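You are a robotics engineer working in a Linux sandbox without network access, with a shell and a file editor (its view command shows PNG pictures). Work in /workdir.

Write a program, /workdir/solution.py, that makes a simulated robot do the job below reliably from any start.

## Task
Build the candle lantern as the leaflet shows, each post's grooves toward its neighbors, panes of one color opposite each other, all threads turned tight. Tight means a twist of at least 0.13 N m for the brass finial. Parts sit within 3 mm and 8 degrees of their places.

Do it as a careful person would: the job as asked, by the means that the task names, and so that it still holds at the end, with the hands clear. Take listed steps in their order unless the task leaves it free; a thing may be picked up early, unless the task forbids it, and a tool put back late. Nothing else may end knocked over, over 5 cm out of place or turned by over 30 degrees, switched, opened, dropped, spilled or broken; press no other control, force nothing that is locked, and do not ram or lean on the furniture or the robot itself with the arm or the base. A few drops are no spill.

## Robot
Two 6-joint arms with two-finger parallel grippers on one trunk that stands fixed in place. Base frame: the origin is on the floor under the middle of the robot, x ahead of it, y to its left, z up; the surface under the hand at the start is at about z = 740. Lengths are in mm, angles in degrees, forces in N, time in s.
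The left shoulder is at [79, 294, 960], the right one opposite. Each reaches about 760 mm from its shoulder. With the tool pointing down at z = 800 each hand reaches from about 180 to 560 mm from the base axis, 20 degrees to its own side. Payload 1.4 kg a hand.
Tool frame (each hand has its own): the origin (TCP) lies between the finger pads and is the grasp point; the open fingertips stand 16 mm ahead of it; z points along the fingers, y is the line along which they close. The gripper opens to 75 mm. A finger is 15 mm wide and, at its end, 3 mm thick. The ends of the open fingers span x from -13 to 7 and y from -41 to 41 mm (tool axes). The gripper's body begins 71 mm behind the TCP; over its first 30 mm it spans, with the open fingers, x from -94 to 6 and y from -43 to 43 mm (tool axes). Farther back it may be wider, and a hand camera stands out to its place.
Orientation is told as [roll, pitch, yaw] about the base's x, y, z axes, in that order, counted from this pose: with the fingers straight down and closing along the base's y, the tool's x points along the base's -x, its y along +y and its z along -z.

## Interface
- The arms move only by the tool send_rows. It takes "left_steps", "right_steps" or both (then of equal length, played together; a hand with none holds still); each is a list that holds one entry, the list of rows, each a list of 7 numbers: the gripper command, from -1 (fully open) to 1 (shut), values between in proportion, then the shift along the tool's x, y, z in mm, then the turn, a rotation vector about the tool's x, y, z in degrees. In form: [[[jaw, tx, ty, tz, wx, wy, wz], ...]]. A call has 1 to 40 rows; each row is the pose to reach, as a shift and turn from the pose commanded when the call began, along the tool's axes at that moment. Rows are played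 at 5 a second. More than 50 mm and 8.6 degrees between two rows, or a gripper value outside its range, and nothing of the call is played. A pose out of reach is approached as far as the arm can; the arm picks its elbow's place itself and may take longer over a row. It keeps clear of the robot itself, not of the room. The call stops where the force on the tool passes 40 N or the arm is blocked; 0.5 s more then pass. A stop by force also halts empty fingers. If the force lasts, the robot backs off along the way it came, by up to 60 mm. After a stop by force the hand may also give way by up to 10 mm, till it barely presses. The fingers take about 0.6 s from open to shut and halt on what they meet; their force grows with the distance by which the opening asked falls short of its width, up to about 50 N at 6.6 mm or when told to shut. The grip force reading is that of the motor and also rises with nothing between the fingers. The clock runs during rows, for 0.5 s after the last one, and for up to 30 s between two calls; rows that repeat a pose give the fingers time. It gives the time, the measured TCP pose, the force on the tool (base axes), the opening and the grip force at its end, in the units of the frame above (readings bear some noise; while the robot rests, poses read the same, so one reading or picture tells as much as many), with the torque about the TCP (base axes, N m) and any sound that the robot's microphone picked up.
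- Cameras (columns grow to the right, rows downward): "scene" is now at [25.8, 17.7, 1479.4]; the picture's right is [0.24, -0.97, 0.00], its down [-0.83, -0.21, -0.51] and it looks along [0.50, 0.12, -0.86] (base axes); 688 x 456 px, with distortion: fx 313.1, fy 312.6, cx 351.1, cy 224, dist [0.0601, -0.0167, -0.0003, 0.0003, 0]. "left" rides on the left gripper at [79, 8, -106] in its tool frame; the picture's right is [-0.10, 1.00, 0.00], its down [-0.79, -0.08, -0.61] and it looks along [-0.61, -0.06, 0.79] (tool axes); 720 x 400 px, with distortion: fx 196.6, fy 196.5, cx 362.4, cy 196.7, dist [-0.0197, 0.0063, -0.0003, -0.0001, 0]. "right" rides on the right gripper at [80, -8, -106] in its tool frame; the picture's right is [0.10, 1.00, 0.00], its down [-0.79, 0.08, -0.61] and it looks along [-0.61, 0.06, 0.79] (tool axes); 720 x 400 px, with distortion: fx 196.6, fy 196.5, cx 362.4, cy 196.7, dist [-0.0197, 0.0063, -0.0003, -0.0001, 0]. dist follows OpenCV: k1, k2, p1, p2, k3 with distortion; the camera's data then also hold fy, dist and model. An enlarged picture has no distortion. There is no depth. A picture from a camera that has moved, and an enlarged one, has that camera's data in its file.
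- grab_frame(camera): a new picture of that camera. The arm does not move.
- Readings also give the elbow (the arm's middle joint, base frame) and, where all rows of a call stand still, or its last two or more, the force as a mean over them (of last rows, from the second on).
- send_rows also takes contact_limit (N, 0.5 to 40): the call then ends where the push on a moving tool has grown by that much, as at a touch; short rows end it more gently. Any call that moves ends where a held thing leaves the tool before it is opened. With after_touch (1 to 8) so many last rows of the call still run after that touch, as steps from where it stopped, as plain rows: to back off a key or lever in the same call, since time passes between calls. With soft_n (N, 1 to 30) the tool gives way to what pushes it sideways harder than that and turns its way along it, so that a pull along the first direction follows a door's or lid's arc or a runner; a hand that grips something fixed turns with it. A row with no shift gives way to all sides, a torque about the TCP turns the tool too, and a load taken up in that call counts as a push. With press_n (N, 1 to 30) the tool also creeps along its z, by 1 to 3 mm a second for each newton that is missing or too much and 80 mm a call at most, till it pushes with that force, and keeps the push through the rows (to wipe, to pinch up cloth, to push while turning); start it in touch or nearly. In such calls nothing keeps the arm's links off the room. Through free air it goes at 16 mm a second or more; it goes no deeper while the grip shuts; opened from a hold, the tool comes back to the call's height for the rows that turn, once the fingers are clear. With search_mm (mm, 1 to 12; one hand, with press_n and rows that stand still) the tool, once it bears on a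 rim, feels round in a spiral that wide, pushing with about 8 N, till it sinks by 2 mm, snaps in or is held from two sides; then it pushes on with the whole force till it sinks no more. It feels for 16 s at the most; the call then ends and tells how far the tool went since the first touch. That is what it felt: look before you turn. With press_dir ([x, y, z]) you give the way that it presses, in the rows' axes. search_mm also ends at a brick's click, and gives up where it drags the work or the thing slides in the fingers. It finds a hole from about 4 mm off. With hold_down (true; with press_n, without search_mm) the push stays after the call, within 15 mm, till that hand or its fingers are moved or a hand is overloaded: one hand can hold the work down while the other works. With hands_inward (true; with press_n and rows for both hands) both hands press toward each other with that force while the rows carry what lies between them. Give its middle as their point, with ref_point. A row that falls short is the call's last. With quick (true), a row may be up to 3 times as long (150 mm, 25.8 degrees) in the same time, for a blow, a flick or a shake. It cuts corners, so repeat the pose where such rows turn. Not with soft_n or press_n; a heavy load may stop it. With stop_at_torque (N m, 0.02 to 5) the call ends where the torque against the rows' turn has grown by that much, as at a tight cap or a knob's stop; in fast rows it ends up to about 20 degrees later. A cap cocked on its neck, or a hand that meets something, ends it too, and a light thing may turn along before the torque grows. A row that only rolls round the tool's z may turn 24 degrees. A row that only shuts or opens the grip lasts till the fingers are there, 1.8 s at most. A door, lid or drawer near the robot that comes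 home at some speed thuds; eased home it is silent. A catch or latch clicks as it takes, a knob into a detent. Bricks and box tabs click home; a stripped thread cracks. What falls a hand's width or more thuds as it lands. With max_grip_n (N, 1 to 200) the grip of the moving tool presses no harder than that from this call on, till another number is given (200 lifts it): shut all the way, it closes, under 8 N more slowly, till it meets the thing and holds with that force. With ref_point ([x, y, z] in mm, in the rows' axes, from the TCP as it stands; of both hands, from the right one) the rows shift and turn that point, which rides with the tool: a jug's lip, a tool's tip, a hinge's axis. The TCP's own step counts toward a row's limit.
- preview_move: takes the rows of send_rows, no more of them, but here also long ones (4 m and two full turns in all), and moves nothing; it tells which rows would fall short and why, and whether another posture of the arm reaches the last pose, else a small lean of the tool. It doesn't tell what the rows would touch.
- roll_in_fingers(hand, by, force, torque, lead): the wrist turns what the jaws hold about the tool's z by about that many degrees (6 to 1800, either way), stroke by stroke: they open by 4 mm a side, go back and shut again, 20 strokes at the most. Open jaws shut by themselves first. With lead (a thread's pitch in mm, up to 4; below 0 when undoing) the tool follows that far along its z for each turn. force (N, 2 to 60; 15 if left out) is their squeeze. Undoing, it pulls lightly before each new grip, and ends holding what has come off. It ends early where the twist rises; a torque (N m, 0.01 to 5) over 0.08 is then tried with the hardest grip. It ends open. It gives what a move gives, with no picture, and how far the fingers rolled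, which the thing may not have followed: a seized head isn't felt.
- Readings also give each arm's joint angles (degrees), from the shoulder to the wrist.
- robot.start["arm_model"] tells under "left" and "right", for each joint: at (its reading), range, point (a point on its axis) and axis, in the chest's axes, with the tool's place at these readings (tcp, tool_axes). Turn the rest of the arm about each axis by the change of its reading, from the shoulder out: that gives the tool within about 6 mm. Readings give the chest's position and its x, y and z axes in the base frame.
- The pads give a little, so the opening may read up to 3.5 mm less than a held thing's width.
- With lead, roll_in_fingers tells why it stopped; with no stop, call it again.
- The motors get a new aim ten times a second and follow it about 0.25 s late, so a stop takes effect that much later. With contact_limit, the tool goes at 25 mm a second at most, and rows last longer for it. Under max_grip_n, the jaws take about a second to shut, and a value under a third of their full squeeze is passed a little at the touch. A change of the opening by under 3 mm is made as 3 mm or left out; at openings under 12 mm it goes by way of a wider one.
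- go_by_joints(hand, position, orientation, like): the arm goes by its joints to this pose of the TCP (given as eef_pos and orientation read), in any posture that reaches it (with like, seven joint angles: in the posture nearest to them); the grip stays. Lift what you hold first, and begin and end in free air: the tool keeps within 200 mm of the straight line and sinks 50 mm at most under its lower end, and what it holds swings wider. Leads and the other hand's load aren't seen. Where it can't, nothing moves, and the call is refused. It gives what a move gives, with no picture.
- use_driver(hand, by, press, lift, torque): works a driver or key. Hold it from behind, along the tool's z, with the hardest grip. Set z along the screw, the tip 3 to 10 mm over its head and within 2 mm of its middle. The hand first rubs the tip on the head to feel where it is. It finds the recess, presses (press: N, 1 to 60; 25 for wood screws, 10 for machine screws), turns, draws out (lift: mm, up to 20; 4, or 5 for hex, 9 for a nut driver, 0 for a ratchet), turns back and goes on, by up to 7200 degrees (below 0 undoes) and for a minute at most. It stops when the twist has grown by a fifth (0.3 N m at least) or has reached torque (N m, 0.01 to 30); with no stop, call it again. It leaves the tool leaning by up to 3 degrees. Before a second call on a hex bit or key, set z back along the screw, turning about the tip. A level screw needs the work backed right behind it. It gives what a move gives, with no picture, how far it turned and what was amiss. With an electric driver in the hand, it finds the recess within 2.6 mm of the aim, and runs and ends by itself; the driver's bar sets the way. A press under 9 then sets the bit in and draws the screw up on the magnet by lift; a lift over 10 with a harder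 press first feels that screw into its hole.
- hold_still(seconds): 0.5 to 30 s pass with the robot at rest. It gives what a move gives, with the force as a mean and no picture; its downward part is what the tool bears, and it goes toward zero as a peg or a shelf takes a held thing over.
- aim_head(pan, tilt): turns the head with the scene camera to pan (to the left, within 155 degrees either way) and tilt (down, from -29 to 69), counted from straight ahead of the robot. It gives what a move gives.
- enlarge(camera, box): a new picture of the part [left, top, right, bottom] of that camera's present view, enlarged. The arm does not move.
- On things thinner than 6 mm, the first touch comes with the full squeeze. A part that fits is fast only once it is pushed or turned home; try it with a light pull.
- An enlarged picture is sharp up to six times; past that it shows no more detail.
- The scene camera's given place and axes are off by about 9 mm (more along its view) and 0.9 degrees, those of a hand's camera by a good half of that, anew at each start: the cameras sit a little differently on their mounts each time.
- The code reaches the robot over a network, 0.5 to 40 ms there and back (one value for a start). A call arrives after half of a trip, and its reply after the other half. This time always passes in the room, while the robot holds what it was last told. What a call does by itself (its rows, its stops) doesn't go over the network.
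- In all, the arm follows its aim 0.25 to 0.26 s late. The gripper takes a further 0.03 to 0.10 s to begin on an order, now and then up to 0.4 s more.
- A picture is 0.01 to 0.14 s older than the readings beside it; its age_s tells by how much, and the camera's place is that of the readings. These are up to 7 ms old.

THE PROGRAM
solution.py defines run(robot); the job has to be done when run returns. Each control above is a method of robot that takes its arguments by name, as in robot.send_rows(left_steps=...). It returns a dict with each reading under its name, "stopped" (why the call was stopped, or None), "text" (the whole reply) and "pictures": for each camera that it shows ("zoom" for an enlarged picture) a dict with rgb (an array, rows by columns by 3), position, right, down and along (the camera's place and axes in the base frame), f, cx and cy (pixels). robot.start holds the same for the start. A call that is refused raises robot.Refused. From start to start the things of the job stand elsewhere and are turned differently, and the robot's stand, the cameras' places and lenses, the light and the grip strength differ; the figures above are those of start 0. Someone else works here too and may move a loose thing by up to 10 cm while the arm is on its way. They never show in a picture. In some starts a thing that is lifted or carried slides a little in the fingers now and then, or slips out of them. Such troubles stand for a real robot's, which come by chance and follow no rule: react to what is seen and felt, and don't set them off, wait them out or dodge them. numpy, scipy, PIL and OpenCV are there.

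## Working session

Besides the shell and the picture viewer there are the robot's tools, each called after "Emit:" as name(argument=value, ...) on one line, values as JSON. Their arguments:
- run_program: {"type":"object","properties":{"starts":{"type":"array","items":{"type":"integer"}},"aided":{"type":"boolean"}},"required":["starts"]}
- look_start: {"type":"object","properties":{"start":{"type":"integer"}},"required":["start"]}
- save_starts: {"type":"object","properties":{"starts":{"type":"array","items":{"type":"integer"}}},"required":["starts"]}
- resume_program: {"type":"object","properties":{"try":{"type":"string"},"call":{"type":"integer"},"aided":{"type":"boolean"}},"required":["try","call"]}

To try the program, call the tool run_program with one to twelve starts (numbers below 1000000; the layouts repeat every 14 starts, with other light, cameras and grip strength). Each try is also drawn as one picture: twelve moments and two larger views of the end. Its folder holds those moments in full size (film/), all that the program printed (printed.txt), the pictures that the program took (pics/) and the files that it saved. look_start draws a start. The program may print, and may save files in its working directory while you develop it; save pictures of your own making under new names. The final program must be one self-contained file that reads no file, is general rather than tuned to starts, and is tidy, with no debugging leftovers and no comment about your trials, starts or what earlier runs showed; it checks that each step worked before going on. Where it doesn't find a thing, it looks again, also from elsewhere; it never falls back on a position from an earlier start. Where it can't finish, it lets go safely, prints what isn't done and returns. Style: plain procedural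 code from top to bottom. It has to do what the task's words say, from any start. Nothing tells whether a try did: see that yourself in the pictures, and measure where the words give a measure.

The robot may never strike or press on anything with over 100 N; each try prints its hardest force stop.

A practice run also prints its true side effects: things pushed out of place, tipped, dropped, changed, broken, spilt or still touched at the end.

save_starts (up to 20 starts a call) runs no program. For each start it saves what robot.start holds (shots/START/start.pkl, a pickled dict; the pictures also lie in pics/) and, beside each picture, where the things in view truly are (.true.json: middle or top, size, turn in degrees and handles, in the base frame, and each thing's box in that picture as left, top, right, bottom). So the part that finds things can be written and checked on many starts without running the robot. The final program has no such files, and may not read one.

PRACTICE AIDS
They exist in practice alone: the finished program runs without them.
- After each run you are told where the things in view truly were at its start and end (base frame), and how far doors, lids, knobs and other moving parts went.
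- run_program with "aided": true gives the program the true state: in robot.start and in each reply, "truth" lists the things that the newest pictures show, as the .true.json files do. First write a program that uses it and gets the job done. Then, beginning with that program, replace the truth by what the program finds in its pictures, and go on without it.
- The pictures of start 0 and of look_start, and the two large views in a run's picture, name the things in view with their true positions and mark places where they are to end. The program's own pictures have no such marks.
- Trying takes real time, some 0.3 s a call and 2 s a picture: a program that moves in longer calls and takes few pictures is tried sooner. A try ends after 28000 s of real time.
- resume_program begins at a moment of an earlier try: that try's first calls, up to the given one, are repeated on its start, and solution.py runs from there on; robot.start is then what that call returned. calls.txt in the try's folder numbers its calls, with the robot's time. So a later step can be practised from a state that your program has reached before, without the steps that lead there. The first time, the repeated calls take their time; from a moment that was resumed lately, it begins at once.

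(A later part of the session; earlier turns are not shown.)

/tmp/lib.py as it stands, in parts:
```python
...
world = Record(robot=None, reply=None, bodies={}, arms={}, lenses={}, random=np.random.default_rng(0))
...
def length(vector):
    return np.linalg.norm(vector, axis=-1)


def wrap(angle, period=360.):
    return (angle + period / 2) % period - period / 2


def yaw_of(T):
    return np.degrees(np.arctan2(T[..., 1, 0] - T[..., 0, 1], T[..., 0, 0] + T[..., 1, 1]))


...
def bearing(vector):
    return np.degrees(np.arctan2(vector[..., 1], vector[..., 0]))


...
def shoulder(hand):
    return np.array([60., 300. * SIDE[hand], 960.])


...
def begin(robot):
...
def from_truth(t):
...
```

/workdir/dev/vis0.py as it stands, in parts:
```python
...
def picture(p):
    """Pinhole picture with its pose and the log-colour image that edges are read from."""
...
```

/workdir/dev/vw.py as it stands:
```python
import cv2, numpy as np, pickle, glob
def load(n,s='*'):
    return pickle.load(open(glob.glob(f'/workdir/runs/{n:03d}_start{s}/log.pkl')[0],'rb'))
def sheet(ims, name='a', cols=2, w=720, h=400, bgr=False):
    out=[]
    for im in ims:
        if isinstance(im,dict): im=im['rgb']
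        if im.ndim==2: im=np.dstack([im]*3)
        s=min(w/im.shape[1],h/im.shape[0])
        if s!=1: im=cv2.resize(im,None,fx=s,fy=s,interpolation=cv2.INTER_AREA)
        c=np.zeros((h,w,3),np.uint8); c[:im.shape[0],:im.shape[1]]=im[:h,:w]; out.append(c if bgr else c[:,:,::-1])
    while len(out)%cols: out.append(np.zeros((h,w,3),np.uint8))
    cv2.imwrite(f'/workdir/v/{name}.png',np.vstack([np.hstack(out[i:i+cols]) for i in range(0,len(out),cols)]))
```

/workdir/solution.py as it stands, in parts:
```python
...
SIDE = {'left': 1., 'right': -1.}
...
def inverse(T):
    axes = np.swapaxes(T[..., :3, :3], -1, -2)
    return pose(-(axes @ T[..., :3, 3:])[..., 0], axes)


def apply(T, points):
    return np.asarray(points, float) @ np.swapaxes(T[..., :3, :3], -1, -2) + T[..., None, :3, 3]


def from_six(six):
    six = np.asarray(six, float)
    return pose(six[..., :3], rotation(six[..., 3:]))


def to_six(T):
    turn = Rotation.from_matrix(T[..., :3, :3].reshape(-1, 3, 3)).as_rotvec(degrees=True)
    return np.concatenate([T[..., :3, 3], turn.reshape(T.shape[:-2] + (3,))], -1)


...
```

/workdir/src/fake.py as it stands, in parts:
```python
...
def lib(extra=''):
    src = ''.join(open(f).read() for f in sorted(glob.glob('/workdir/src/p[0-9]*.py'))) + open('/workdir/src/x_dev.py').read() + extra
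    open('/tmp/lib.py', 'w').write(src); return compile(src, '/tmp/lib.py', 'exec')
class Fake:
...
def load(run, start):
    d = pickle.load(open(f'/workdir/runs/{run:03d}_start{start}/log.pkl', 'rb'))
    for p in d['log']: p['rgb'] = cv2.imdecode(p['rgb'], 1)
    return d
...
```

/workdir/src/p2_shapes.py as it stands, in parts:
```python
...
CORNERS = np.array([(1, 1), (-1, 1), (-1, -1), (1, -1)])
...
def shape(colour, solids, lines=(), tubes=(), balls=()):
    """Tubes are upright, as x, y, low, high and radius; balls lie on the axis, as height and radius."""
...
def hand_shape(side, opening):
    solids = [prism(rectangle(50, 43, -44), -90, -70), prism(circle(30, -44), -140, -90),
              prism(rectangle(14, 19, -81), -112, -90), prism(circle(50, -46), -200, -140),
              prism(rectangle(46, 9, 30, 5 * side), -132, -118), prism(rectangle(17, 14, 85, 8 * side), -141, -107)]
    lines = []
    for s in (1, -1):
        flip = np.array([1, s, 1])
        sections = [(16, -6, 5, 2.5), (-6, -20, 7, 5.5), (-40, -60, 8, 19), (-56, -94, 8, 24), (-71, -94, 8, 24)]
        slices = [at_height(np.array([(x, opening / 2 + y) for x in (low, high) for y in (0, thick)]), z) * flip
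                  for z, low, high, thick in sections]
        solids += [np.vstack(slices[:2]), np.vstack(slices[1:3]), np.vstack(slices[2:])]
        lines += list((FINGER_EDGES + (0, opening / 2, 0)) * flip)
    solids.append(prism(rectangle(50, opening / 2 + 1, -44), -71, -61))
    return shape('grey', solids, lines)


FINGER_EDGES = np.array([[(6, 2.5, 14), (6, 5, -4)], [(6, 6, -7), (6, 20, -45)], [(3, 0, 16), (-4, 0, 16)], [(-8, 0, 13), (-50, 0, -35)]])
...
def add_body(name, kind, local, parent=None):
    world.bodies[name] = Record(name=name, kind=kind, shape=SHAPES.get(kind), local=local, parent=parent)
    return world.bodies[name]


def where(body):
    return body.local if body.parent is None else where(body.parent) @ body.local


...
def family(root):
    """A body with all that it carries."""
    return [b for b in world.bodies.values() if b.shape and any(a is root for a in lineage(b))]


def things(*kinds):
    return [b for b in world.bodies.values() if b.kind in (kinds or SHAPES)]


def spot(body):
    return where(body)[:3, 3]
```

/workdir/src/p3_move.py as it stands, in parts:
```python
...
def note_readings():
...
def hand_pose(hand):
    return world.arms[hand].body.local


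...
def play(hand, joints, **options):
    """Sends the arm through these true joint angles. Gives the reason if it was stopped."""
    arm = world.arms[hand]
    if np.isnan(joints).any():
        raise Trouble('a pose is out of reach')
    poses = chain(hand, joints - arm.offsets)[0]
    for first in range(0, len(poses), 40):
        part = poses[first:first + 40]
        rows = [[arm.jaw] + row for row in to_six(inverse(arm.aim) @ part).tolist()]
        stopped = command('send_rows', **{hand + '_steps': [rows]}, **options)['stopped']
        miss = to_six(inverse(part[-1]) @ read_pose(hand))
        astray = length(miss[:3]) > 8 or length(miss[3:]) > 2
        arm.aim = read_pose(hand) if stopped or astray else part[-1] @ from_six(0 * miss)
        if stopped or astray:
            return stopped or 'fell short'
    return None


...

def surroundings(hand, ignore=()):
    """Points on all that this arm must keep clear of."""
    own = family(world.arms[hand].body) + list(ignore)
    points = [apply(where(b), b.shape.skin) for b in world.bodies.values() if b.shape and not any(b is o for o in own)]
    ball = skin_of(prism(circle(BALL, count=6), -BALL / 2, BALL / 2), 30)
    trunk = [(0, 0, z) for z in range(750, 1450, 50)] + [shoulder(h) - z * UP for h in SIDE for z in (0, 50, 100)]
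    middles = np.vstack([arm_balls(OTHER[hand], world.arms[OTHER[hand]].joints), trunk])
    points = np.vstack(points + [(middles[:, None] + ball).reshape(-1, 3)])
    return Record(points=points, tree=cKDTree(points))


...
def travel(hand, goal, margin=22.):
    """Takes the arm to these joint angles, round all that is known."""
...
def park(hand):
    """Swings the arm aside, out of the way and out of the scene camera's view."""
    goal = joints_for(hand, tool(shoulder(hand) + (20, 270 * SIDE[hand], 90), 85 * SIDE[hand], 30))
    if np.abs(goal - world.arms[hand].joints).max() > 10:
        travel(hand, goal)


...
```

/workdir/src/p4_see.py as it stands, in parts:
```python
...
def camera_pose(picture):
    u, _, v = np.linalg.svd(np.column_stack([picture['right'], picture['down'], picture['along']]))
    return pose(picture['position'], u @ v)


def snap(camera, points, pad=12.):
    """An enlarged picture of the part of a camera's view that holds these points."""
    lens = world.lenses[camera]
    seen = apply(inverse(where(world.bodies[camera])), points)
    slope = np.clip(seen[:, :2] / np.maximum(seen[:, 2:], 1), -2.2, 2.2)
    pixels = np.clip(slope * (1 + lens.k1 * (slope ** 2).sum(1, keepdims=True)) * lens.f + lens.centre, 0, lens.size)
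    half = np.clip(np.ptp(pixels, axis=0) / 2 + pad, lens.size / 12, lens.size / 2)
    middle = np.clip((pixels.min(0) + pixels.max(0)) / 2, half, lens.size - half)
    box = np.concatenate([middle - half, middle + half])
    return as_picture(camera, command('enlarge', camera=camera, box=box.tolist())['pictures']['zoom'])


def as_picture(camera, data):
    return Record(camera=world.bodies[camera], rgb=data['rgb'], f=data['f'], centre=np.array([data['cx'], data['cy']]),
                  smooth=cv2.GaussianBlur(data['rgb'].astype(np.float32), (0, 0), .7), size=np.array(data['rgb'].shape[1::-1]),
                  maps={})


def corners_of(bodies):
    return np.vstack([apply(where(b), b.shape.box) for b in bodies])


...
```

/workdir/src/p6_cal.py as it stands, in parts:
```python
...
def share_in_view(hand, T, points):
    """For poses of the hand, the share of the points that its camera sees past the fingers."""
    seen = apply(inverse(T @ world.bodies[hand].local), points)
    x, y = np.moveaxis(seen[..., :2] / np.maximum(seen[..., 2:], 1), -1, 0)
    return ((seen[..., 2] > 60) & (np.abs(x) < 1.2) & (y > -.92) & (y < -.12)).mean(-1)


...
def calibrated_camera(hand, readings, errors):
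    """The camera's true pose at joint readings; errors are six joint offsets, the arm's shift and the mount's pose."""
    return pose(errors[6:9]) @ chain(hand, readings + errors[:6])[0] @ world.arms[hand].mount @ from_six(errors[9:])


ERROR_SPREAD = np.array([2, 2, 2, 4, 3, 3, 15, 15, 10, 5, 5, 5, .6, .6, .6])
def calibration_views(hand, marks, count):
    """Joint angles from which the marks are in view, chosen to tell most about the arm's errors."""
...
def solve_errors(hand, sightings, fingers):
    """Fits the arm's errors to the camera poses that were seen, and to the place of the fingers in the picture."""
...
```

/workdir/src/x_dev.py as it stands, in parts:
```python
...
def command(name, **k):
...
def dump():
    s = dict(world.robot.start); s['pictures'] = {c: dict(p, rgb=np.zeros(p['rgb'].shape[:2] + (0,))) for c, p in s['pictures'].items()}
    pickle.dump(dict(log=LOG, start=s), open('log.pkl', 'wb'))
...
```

```bash
cd /workdir/src; cat p6_cal.py x_dev.py fake.py e_survey.py t_d.py t_c3.py t_a.py
```

```text
# ---------------------------------------------------------------- calibration

def share_in_view(hand, T, points):
    """For poses of the hand, the share of the points that its camera sees past the fingers."""
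    seen = apply(inverse(T @ world.bodies[hand].local), points)
    x, y = np.moveaxis(seen[..., :2] / np.maximum(seen[..., 2:], 1), -1, 0)
    return ((seen[..., 2] > 60) & (np.abs(x) < 1.2) & (y > -.92) & (y < -.12)).mean(-1)


def random_hand_poses(hand, low, high, count):
    """Reachable poses with the tool in a box, and their joint angles."""
    position = world.random.uniform(low, high, (count, 3))
    yaw = bearing(position - shoulder(hand)) + world.random.uniform(-110, 110, count)
    T = tool(position, yaw, world.random.uniform(-10, 75, count)) @ pose(axes=about([1, 0, 0], world.random.normal(0, 14, count)))
    joints = joints_for(hand, T)
    reached = slack(hand, joints) > 5
    return T[reached], joints[reached]


def calibrated_camera(hand, readings, errors):
    """The camera's true pose at joint readings; errors are six joint offsets, the arm's shift and the mount's pose."""
    return pose(errors[6:9]) @ chain(hand, readings + errors[:6])[0] @ world.arms[hand].mount @ from_six(errors[9:])


ERROR_SPREAD = np.array([2, 2, 2, 4, 3, 3, 15, 15, 10, 5, 5, 5, .6, .6, .6])


def calibration_views(hand, marks, count):
    """Joint angles from which the marks are in view, chosen to tell most about the arm's errors."""
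    T, joints = random_hand_poses(hand, (200, 200 * SIDE[hand] - 350, 930), (620, 200 * SIDE[hand] + 350, 1120), 20000)
    shown = np.array([(share_in_view(hand, T, corners_of([b])) > .9) & (length(T[:, :3, 3] - spot(b)) < 430) for b in marks])
    joints = joints[np.argsort(-shown.sum(0).clip(0, 2), kind='stable')[:min(500, shown.any(0).sum())]]
    joints = joints[clearance(hand, joints, loaded_bulk(hand), surroundings(hand), 65) > 60]
    if len(joints) < count:
        raise Trouble('no views for calibrating the %s arm' % hand)
    back = inverse(calibrated_camera(hand, joints, np.zeros(15)))
    slopes = np.stack([to_six(back @ calibrated_camera(hand, joints, e * 1e-3)) * 1e3 for e in np.diag(ERROR_SPREAD)], -1)
    slopes /= np.array([.7, .7, .7, .15, .15, .15])[:, None]
    gains = np.swapaxes(slopes, 1, 2) @ slopes
    known, chosen = np.eye(15), []
    for _ in range(count):
        best = np.linalg.slogdet(known + gains)[1].argmax()
        known = known + gains[best]
        chosen.append(joints[best])
    ordered = [world.arms[hand].joints]
    while chosen:
        ordered.append(chosen.pop(np.abs(np.array(chosen) - ordered[-1]).max(1).argmin()))
    return ordered[1:]


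def solve_errors(hand, sightings, fingers):
    """Fits the arm's errors to the camera poses that were seen, and to the place of the fingers in the picture."""
    arm = world.arms[hand]

    def misfit(errors):
        rows = [errors / ERROR_SPREAD]
        for seen in sightings:
            miss = seen.weight @ to_six(inverse(seen.pose) @ calibrated_camera(hand, seen.readings, errors))
            rows.append(miss / (1 + (length(miss) / 6) ** 2) ** .25)
        rows += [seen.weight @ to_six(inverse(seen.pose) @ arm.mount @ from_six(errors[9:])) for seen in fingers]
        return np.concatenate(rows)

    arm.errors = least_squares(misfit, arm.errors, x_scale=ERROR_SPREAD).x
    arm.offsets, arm.shift = arm.errors[:6], arm.errors[6:9]
    world.bodies[hand].local = arm.mount @ from_six(arm.errors[9:])
    note_readings()


def weight_of(covariance, floor):
    return np.linalg.cholesky(np.linalg.inv(covariance + np.diag(np.repeat(floor, 3) ** 2))).T


def sight_marks(hand, picture, marks, rough):
    """Where the hand's camera truly is, told from the marks in its picture; None if they do not show well."""
    arm, camera = world.arms[hand], world.bodies[hand]
    mount, best = camera.local, None
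    note_table_colour(picture)
    for _ in range(4 if rough else 2):
        search([picture], marks, camera, np.repeat((9, 4), 3) if rough else np.repeat((2, 1), 3), 6 if rough else 3, 1000)
        result = fit([picture], marks, {hand: np.repeat((15, 3), 3)}, (6, 4, 3, 2, 2, 1.5, 1.2))
        if result.overall > (best.share if best else .6):
            best = Record(pose=where(camera), readings=arm.joints - arm.offsets, share=result.overall,
                          weight=weight_of(result.covariance, (.6, .12)))
        camera.local = mount
        if best and best.share > .75:
            break
    return best


# ---- dev hooks
import pickle, time
LOG = []
_command = command
def command(name, **k):
    r = _command(name, **k)
    if 'truth' in r: world.truth = r['truth']
    if name == 'enlarge':
        p = dict(r['pictures']['zoom']); p['cam'] = k['camera']; p['box'] = k['box']; p['tag'] = getattr(world, 'tag', '')
        p['rgb'] = cv2.imencode('.png', p['rgb'])[1]
        p['r'] = {a: v for a, v in world.reply.items() if a not in ('pictures', 'text', 'truth')}; p['truth'] = r.get('truth')
        LOG.append(p)
    return r
def dump():
    s = dict(world.robot.start); s['pictures'] = {c: dict(p, rgb=np.zeros(p['rgb'].shape[:2] + (0,))) for c, p in s['pictures'].items()}
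    pickle.dump(dict(log=LOG, start=s), open('log.pkl', 'wb'))
def from_truth(t):
    g = lambda n: [x for x in t if n in x['name']]
    at = lambda x, z=0: upright([x['centre'][0], x['centre'][1], TABLE + z], x['yaw'])
    for n in ('base', 'frame', 'cup', 'pillar'):
        for x in g(n): add_body(n.replace('pillar', 'candle'), n.replace('pillar', 'candle'), at(x))
    for i, x in enumerate(g('finial')): add_body('finial %d' % i, 'finial', at(x))
    for n, par, z in (('grooved', 'holder', 12), ('pane', 'rack', 8)):
        if not g(n): continue
        p = add_body(par, par, upright([*np.mean([x['centre'] for x in g(n)], 0)[:2], TABLE], g(n)[0]['yaw']))
        for i, x in enumerate(g(n)):
            k = 'post' if n == 'grooved' else x['name']
            b = add_body('%s %d' % (k, i), k, at(x, z)); attach(b, p)
            if z == 8: y = min(SLOTS, key=lambda y: abs(y - b.local[1, 3])); b.local = pose((0, y, 8), about([1, 0, 0], -2.2 * np.sign(b.local[1, 3] - y)))
def draw(picture, bodies=None, scale=1, pixels=4):
    im = cv2.resize(picture.rgb, None, fx=scale, fy=scale, interpolation=cv2.INTER_CUBIC); faces = blockers(picture)
    for b in bodies or things():
        seen, n = edges_in(picture, b, faces, pixels)
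        for x, y in np.round((project(picture, seen) + .5) * scale - .5).astype(int): im[y, x] = (0, 255, 255) if 'teal' not in b.kind else (255, 0, 0)
    return im
import pickle, json, glob
def lib(extra=''):
    src = ''.join(open(f).read() for f in sorted(glob.glob('/workdir/src/p[0-9]*.py'))) + open('/workdir/src/x_dev.py').read() + extra
    open('/tmp/lib.py', 'w').write(src); return compile(src, '/tmp/lib.py', 'exec')
class Fake:
    "kinematic stand-in for the robot"
    def __init__(s, n, g):
        s.g = g; s.start = pickle.load(open(f'/workdir/shots/{n}/start.pkl', 'rb')); s.r = {k: v for k, v in s.start.items() if k != 'pictures'}
        s.start['truth'] = json.load(open(f'/workdir/shots/{n}/pics/000_scene.true.json'))['things']; s.rows = 0
    def send_rows(s, **k):
        g = s.g; np = g['np']
        for h in ('left', 'right'):
            if h + '_steps' in k:
                rows = np.array(k[h + '_steps'][0]); s.rows += len(rows); P = g['from_six'](np.vstack([np.zeros(6), rows[:, 1:]])); d = g['to_six'](g['inverse'](P[:-1]) @ P[1:])
                m = 3 if k.get('quick') else 1
                assert g['length'](d[:, :3]).max() < 50 * m and g['length'](d[:, 3:]).max() < 8.6 * m
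                T = g['world'].arms[h].aim @ P[-1]
                s.r[h + '_eef_pos'] = T[:3, 3].tolist(); s.r[h + '_orientation'] = g['Rotation'].from_matrix(T[:3, :3] @ g['FINGERS_DOWN']).as_euler('xyz', degrees=True).tolist()
                s.r[h + '_grip_width'] = (1 - rows[-1, 0]) * 37.5; s.r['clock'] += .5 + .2 * len(rows)
        return dict(s.r, stopped=None)
import sys; sys.path.insert(0, '/workdir/dev')
from vw import sheet
import cv2, numpy as np
np.set_printoptions(precision=2, suppress=True, linewidth=170)
def load(run, start):
    d = pickle.load(open(f'/workdir/runs/{run:03d}_start{start}/log.pkl', 'rb'))
    for p in d['log']: p['rgb'] = cv2.imdecode(p['rgb'], 1)
    return d
class Rec:
    def __init__(s, d): s.start = d['start']
def run(robot):
    t0 = time.time(); begin(robot); from_truth(robot.start['truth'])
    for h in SIDE: park(h)
    r = command('aim_head', pan=5, tilt=55); print('aim_head pictures', list(r.get('pictures', {})))
    world.tag = 'full'; r = command('enlarge', camera='scene', box=[0, 0, 688, 456]); print('clock' in r, r['pictures']['zoom']['rgb'].shape)
    add_body('scene', 'camera', camera_pose(r['pictures']['zoom']))
    world.tag = 'tile'
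    for y in (-400, 0, 400):
        p = snap('scene', prism(rectangle(300, 210, 490, y), 740, 880), 0); print(p.size, round(p.f))
    from_truth(world.truth)
    for n in ('base', 'frame', 'holder', 'rack'):
        world.tag = n; p = snap('scene', corners_of(family(world.bodies[n])), 8); print(p.size, round(p.f))
    marks = things('base', 'frame', 'holder')
    for h in SIDE:
        t = time.time(); views = calibration_views(h, marks, 9); print('plan', round(time.time() - t, 1))
        for i, q in enumerate(views):
            travel(h, q, 45); world.tag = 'cal'
            seen = [b for b in marks if share_in_view(h, hand_pose(h), corners_of([b])) > .5]
            p = snap(h, corners_of(sum((family(b) for b in seen), [])), 35 if i < 2 else 25)
            if i in (2, 5, 8):
                world.tag = 'tips'; snap(h, apply(hand_pose(h), [(5, 45, 16), (5, -45, 16), (5, 55, -30), (5, -55, -30)]), 14)
        park(h)
    print('real', round(time.time() - t0), 'clock', world.reply['clock']); dump()
from fake import *
exec(lib())
import vw
L=[p for p in vw.load(11) if p['tag']=='tips']
st=pickle.load(open('/workdir/shots/3/start.pkl','rb')); h='right'
mount=inverse(read_pose.__globals__['pose'](L[0]['r'][h+'_eef_pos'],Rotation.from_euler('xyz',L[0]['r'][h+'_orientation'],degrees=True).as_matrix()@FINGERS_DOWN))@camera_pose(L[0])
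print(mount.round(3)); print([p['r'][h+'_grip_width'] for p in L])
# hand-picked silhouette points -> refine to lines
def sil(p):
    g=cv2.GaussianBlur(p['rgb'].astype(np.float32),(0,0),.6).mean(2); m=(g<135).astype(np.uint8); return m
ims=[]
for p in L:
    im=p['rgb'].copy(); pic=as_picture.__globals__['Record'](f=p['f'],centre=np.array([p['cx'],p['cy']])); w=p['r'][h+'_grip_width']
    for s in (1,-1):
        for a in (FINGER_EDGES+(0,w/2,0))*(1,s,1):
            u=project(pic,apply(inverse(mount),a)).round().astype(int); cv2.line(im,tuple(u[0]),tuple(u[1]),(0,255,255),1)
    ims.append(im)
sheet(ims,'a')
from fake import *
exec(lib().co_filename and open('/tmp/lib.py').read().replace("return Record(share=share,","return Record(res=slopes @ step - offsets, w=weights, share=share,"))
C=pickle.load(open('/tmp/cal12.pkl','rb')); V=[]
for S in (14,15,16,18,20,22,24,26):
    d=load(12,S); L=d['log']
    def state(cam,r,camT):
        begin(Rec(d)); world.reply=r; note_readings(); add_body('scene','camera',C[S]['scene']); from_truth(max([p['truth'] for p in L[:8]],key=len))
        for b in things('base','frame','holder','rack'): b.local=C[S][b.name]
        if cam!='scene':
            for h in SIDE:
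                a=world.arms[h]; a.offsets,a.shift=C[S,h]['e'][:6],C[S,h]['e'][6:9]
            note_readings(); put(world.bodies[cam],camT)
    for p in L[4:8]:
        state('scene',L[0]['r'],None); V.append((dict(world.bodies),dict(world.arms),as_picture('scene',p)))
    for h in SIDE:
        for s in C[S,h]['seen']:
            state(h,s.p['r'],s.pose); V.append((dict(world.bodies),dict(world.arms),as_picture(h,s.p)))
def pick(kind,n=45):
    o=[]
    for B,A,p in V:
        world.bodies,world.arms=B,A; 
        for b in things(kind):
          if inside(p,apply(inverse(where(p.camera)),corners_of([b]))).all():
            search([p],[b],b,[2,2,.01,.01,.01,.5],3,200); p.maps.clear(); r=fit([p],[b],{b.name:FR},(3,2,2,1.5))
            if r.overall>.35 and r.count[b.name]>25: o.append((p.f/length(spot(b)-spot(p.camera)),B,A,p,b))
    return sorted(o,key=lambda x:-x[0])[:n]
def cost(views,shp):
    c=[]
    for _,B,A,p,b in views:
        world.bodies,world.arms=B,A; b.shape=shp; T=b.local
        r=fit([p],[b],{b.name:FR},(2,1.5,1.5)); b.local=T
        c.append(np.mean(np.where(r.w>0,1-np.exp(-r.res**2/.7),1)))
    return np.mean(c)
def scan(kind,build,P,steps):
    views=pick(kind); print(kind,len(views))
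    for it in range(2):
        for k in P:
            vs=P[k]+steps.get(k,.4)*np.arange(-2,3)/(1+it); c=[cost(views,build(**{**P,k:v})) for v in vs]
            j=int(np.clip(np.argmin(c),1,3)); a,b,e=c[j-1:j+2]; P[k]=round(vs[j]+np.clip(.5*(a-e)/max(a-2*b+e,1e-9),-1,1)*(vs[1]-vs[0]),2)
        print(P,round(min(c),3))

import sys
FR=[3,3,.3,.1,.1,1]
def post(a,g,d,b,bore):
    o=np.array([(-a,-a),(a,-a),(a,-g),(d,-g),(d,g),(a,g),(a,a),(g,a),(g,d),(-g,d),(-g,a),(-a,a)])
    s=Record(**vars(SHAPES['post'])); s.points,s.ways=line_points(cage(o,0,124,b)+ring(bore,124-b)); return s
def pane(a,t,b):
    s=Record(**vars(SHAPES['pink pane'])); s.points,s.ways=line_points(cage(rectangle(a,t),0,119,b)); return s
if sys.argv[1]=='0':
    scan('candle',lambda r,h,z:shape('ivory',[],ring(r,z)+ring(r,h),[(0,0,z,h,r)]),dict(r=20,h=58,z=.5),dict(h=1.5,r=.3))
    scan('cup',lambda r,h,ri,z:shape('brass',[],ring(r,z)+ring(r,h)+ring(ri,h),[(0,0,z,h,r)]),dict(r=25,h=18,ri=22,z=.5),dict())
    scan('finial',lambda r,h,z,bz,br:shape('brass',[],ring(r,z)+ring(r,h),[(0,0,z,h,r)],[(bz,br)]),dict(r=11,h=13,z=.5,bz=18.5,br=6.5),dict(h=.8))
else:
    scan('post',post,dict(a=10,g=3.1,d=5,b=.3,bore=3),dict(a=.15,g=.2,bore=.2,b=.3))
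    FR=[2,2,.3,2,.1,1]
    scan('pink pane',pane,dict(a=44.5,t=2.5,b=.3),dict(a=.2,t=.2,b=.3))
from fake import *
exec(lib())
FLAT=lambda s,a:[s,s,1e-3,1e-3,1e-3,a]
st={}; ims=[]
for S in (14,15,16,18,20,22,24,26):
    d=load(12,S); L=d['log']; begin(Rec(d)); world.reply=L[0]['r']; note_readings()
    add_body('scene','camera',camera_pose(L[0])); from_truth(max([p['truth'] for p in L[:8]],key=len))
    P=[as_picture('scene',p) for p in L[:8]]; big=things('base','frame','holder','post')
    fr={'scene':[10,10,10,1,1,1]}; t=time.time()
    r=fit(P[:1],things(),fr,(8,6,4,3,2)); r=fit(P[1:4],things(),fr,(4,3,2))
    fr.update({n:FLAT(.5,.4) for n in ('base','frame','holder','rack')})
    r=fit(P[4:7],big,fr)
    r2=fit(P[7:],things('pink pane','teal pane','rack'),{**{b.name:[1,1,.01,3,.1,1] for b in things('pink pane','teal pane')},'rack':FLAT(3,2)})
    print(S,round(time.time()-t,1),to_six(inverse(camera_pose(L[0]))@where(world.bodies['scene'])),np.sqrt(np.diag(r.covariance))[:6],np.array(list(r.share.values())),np.array(list(r2.share.values())))
    if S in(14,18): ims+=[draw(p) for p in P[4:8]]
    for p in P[1:4]:
        back=inverse(where(p.camera)); faces=blockers(p)
        def cols(X):
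            s=apply(back,X); s=s[inside(p,s)]; s=s[unhidden(faces,s)] if len(s) else s
            u=project(p,s).round().astype(int); return p.smooth[u[:,1],u[:,0]]
        g=np.stack(np.meshgrid(np.arange(350,650,10),np.arange(-300,400,10),[740]),-1).reshape(-1,3)
        tc=cols(g); white=np.median(tc,0)
        def ft(c): l=np.log((c+8)/(white+8)); return np.column_stack([l.mean(1),l[:,0]-l[:,1],l[:,1]-l[:,2]])
        st.setdefault('table',{}).setdefault(S,[]).append(ft(tc))
        for b in things():
            X=b.shape.paint
            if b.kind in('candle','cup','finial'): X=X*[.8,.8,1]; X=X[X[:,2]>X[:,2].max()-.1] if b.kind!='finial' else X
            st.setdefault(b.kind,{}).setdefault(S,[]).append(ft(cols(apply(where(b),X))))
    print('   white',white)
for k,v in st.items():
    A=np.vstack([np.vstack(x) for x in v.values()]); M=np.array([np.median(np.vstack(x),0) for x in v.values() if len(np.vstack(x))])
    print('%-10s'%k,'p15',np.percentile(A,15,0),'p50',np.median(A,0),'p85',np.percentile(A,85,0),'per-start sd',M.std(0))
sheet(ims[:4],'a',w=688,h=452)
```

View /workdir/start0/pics/000_scene.png

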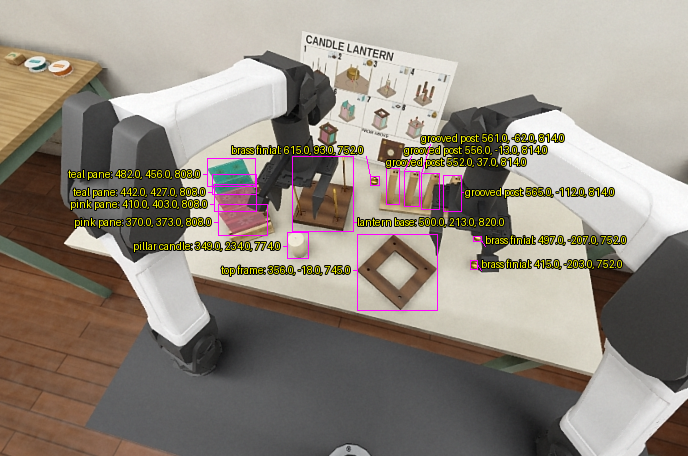

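```bash
cd /workdir; ls; ls shots; ls v | head -100; ls runs; nproc; free -m
```

```text
dev
pics
runs
shots
solution.py
src
start0
v
0
1
10
11
12
13
2
3
4
5
6
7
8
9
a.png
b.png
scenes0.png
scenes12.png
scenes6.png
002_start5
003_start0
004_start5
005_start3
005_start5
006_start3
007_start3
007_start8
008_start3
009_start3
010_start3
011_start3
012_start14
012_start15
012_start16
012_start18
012_start20
012_start22
012_start24
012_start26
013_start14
2
               total        used        free      shared  buff/cache   available
Mem:            3984         337        3645          13         219        3647
Swap:              0           0           0
```

```bash
cd /workdir/src; cat > t_e.py <<'E'
from fake import *
exec(lib())
d=load(12,14); print([(p['tag'],p['rgb'].shape,round(p['f'])) for p in d['log'][:10]])
print(json.load(open('/workdir/shots/0/pics/000_scene.true.json'))['things'][0])
for S in range(14):
    R=Fake(S,globals()); begin(R); from_truth(R.start['truth']); o='L%-2d'%S
    for n,h in (('rack','left'),('holder','right')):
        if n in world.bodies:
            b=world.bodies[n]; v=spot(b)-shoulder(h); o+=' %s(%4d,%4d) r%3d rel%4d n%d|'%(n,*spot(b)[:2],length(v[:2]),wrap(yaw_of(where(b))-bearing(v),180 if n=='rack' else 360),len(family(b))-1)
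    for b in things('base','frame','cup','candle','finial'): o+=' %s%d,%d'%(b.kind[:2],*spot(b)[:2])
    print(o)
E
python3 t_e.py
```

```text
[('full', (452, 688, 3), 347), ('tile', (452, 688, 3), 551), ('tile', (452, 688, 3), 590), ('tile', (452, 688, 3), 612), ('base', (452, 688, 3), 1492), ('frame', (452, 688, 3), 1586), ('holder', (452, 688, 3), 2042), ('rack', (452, 688, 3), 1344), ('cal', (399, 720, 3), 471), ('cal', (399, 720, 3), 390)]
{'name': 'lantern base', 'centre': [500.0, 213.0, 820.0], 'size': [140.0, 140.0, 159.0], 'yaw': -87.0, 'tilt': 0, 'foot_top_z': [740.0, 899.0], 'box': [292, 156, 353, 231]}
L0  rack( 426, 414) r383 rel -70 n4| holder( 558, -37) r563 rel-112 n4| ba500,213 fr356,-18 cu603,373 ca349,234 fi415,-203 fi615,93 fi497,-207 fi669,-161
L1  rack( 504, 435) r464 rel  86 n4| holder( 512, -27) r528 rel-122 n4| ba401,233 fr297,17 cu355,416 ca551,306 fi219,195 fi548,149 fi365,-193
L2  rack( 349, 328) r290 rel  88 n4| holder( 510,-104) r491 rel -99 n4| ba549,161 fr378,-382 cu402,99 ca617,-24 fi528,-282 fi356,-205 fi368,7 fi670,-237
L3  rack( 534, 420) r489 rel  86 n4| holder( 551, -67) r543 rel-113 n4| ba509,213 fr415,-46 cu292,303 ca336,212 fi297,-108 fi622,-32 fi280,67 fi459,-191
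L4  rack( 538, 432) r496 rel  73 n4| holder( 486, -19) r510 rel-132 n4| ba572,217 fr337,-47 cu394,228 ca395,352 fi486,-163 fi386,-275 fi592,104 fi446,127
L5  rack( 472, 439) r434 rel  46 n4| holder( 540, -83) r526 rel-144 n4| ba539,126 fr364,-27 cu452,261 ca291,350 fi400,184 fi309,89 fi349,-143 fi475,-306
L6  rack( 415, 458) r388 rel -82 n4| holder( 541, -82) r528 rel-117 n4| ba385,245 fr380,42 cu540,168 ca520,303 fi471,-175 fi393,-123 fi640,-149 fi537,-299
L7  rack( 443, 368) r389 rel  65 n4| holder( 541,-141) r506 rel-108 n4| ba537,142 fr367,-109 cu392,95 ca353,245 fi591,-10 fi481,-351 fi458,-239
L8  rack( 723, 128) r685 rel  57 n4| holder( 431,-268) r372 rel-139 n4| ba452,-3 fr630,-103 cu527,169 ca589,97 fi549,-263 fi309,-297 fi354,-241 fi367,-88
L9  rack( 514, 422) r470 rel  73 n4| holder( 659, -11) r665 rel-113 n4| ba525,218 fr411,-42 cu369,228 ca653,265 fi439,-261 fi458,-206 fi562,-198 fi386,-202
L10 rack( 446, 485) r428 rel  84 n4| holder( 648,  -3) r658 rel-112 n4| ba523,227 fr387,-61 cu636,424 ca301,248 fi553,74 fi567,-185 fi618,-169 fi493,-280
L11 rack( 424, 268) r365 rel -81 n4| holder( 555,-179) r510 rel-116 n4| ba507,20 fr414,-166 cu376,111 ca591,154 fi360,-14 fi524,-318 fi294,-269 fi457,-299
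L12 rack( 422, 386) r372 rel  77 n4| holder( 516, -98) r498 rel-128 n4| ba538,110 fr368,140 cu628,265 ca508,232 fi459,-293 fi399,1 fi390,-208 fi726,-100
L13 rack( 422, 285) r362 rel  87 n4| holder( 541,-235) r486 rel -94 n4| ba511,-9 fr379,-190 cu328,93 ca633,135 fi359,-35 fi441,-414 fi496,-437 fi337,-335
```

```bash
cd /workdir/src; python3 - <<'E'
import re
s=open('p2_shapes.py').read()
s=s.replace("    lines = []\n    for s in (1, -1):\n        flip","    for s in (1, -1):\n        flip")
s=s.replace("        lines += list((FINGER_EDGES + (0, opening / 2, 0)) * flip)\n","")
s=s.replace("return shape('grey', solids, lines)","return shape('grey', solids)")
s=re.sub(r"FINGER_EDGES = .*\n","",s)
open('p2_shapes.py','w').write(s)
s=open('p3_move.py').read()
s=s.replace("part[-1] @ from_six(0 * miss)","part[-1]")
s=s.replace('''def surroundings(hand''','''def rest(seconds=.5):
    command('hold_still', seconds=seconds)


def surroundings(hand''')
open('p3_move.py','w').write(s)
s=open('p4_see.py').read()
old=s[s.index("def snap("):s.index("def as_picture")]
new='''def window(camera, points, pad):
    """The middle and half size of the part of a camera's view that holds these points."""
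    lens = world.lenses[camera]
    seen = apply(inverse(where(world.bodies[camera])), points)
    slope = np.clip(seen[:, :2] / np.maximum(seen[:, 2:], 1), -2.2, 2.2)
    pixels = np.clip(slope * (1 + lens.k1 * (slope ** 2).sum(1, keepdims=True)) * lens.f + lens.centre, 0, lens.size)
    half = np.clip(np.ptp(pixels, axis=0) / 2 + pad, lens.size / 12, lens.size / 2)
    return np.clip((pixels.min(0) + pixels.max(0)) / 2, half, lens.size - half), half


def enlarged(camera, middle, half):
    box = np.concatenate([np.maximum(middle - half, 0), np.minimum(middle + half, world.lenses[camera].size)])
    return command('enlarge', camera=camera, box=box.tolist())['pictures']['zoom']


def snap(camera, points, pad=12.):
    """An enlarged picture of these points."""
    return as_picture(camera, enlarged(camera, *window(camera, points, pad)))


def mosaic(camera, points):
    """A picture of these points that is joined from four enlarged ones."""
    middle, half = window(camera, points, 0)
    tiles = [enlarged(camera, middle + corner * half / 2, half / 2 + 6) for corner in CORNERS]
    f = np.mean([tile['f'] for tile in tiles])
    low = np.min([-np.array([t['cx'], t['cy']]) * f / t['f'] for t in tiles], 0)
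    high = np.max([(np.array(t['rgb'].shape[1::-1]) - (t['cx'], t['cy'])) * f / t['f'] for t in tiles], 0)
    rgb = np.zeros((int(high[1] - low[1]), int(high[0] - low[0]), 3), np.uint8)
    for tile in tiles:
        scale = f / tile['f']
        shift = np.array([[scale, 0, -tile['cx'] * scale - low[0]], [0, scale, -tile['cy'] * scale - low[1]]])
        cv2.warpAffine(tile['rgb'], shift, rgb.shape[1::-1], rgb, borderMode=cv2.BORDER_TRANSPARENT)
    return as_picture(camera, dict(rgb=rgb, f=f, cx=-low[0], cy=-low[1]))


'''
s=s.replace(old,new)
open('p4_see.py','w').write(s)
s=open('p6_cal.py').read()
s=s.replace('''def solve_errors(hand, sightings, fingers):
    """Fits the arm's errors to the camera poses that were seen, and to the place of the fingers in the picture."""
    arm = world.arms[hand]

    def misfit(errors):
        rows = [errors / ERROR_SPREAD]
        for seen in sightings:
            miss = seen.weight @ to_six(inverse(seen.pose) @ calibrated_camera(hand, seen.readings, errors))
            rows.append(miss / (1 + (length(miss) / 6) ** 2) ** .25)
        rows += [seen.weight @ to_six(inverse(seen.pose) @ arm.mount @ from_six(errors[9:])) for seen in fingers]
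        return np.concatenate(rows)
''','''def solve_errors(hand, sightings):
    """Fits the arm's errors to the camera poses that were seen. Gives the sightings that agree with the result."""
    arm = world.arms[hand]
    readings, poses, weights = (np.array([getattr(s, key) for s in sightings]) for key in ('readings', 'pose', 'weight'))

    def misses(errors):
        return (weights @ to_six(inverse(poses) @ calibrated_camera(hand, readings, errors))[..., None])[..., 0]

    def misfit(errors):
        miss = misses(errors)
        return np.concatenate([errors / ERROR_SPREAD, (miss / (1 + (length(miss)[:, None] / 5) ** 2) ** .45).ravel()])
''')
s=s.replace('''    note_readings()


def weight_of''','''    note_readings()
    return [seen for seen, miss in zip(sightings, length(misses(arm.errors))) if miss < 7]


def weight_of''')
open('p6_cal.py','w').write(s)
E
cat > e_survey.py <<'E'
def run(robot):
    t0 = time.time(); begin(robot); from_truth(robot.start['truth'])
    for h in SIDE: park(h)
    r = command('aim_head', pan=5, tilt=55); rest()
    world.tag = 'full'; r = command('enlarge', camera='scene', box=[0, 0, 688, 456])
    add_body('scene', 'camera', camera_pose(r['pictures']['zoom']))
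    world.tag = 'tile'
    for x in range(6):
        for y in range(4):
            enlarged('scene', np.array([100 + 98 * x, 135 + 68 * y]), np.array([57.4, 38]))
    from_truth(world.truth)
    marks = things('base', 'frame', 'holder')
    for h in SIDE:
        world.tag = 'mount'; enlarged(h, world.lenses[h].size / 2, world.lenses[h].size / 2)
        views = calibration_views(h, marks, 9)
        for i, q in enumerate(views):
            travel(h, q, 45); rest(); world.tag = 'cal'
            seen = [b for b in marks if share_in_view(h, hand_pose(h), corners_of([b])) > .5]
            p = snap(h, corners_of(sum((family(b) for b in seen), [])), 35 if i < 2 else 25)
        park(h); rest()
    dump()
E
cat > mk.sh <<'E'
cd /workdir/src; cat p[0-9]*.py x_dev.py $1 > ../solution.py; python3 -m py_compile ../solution.py
E
sh mk.sh e_survey.py
```

```text
(no output)
```

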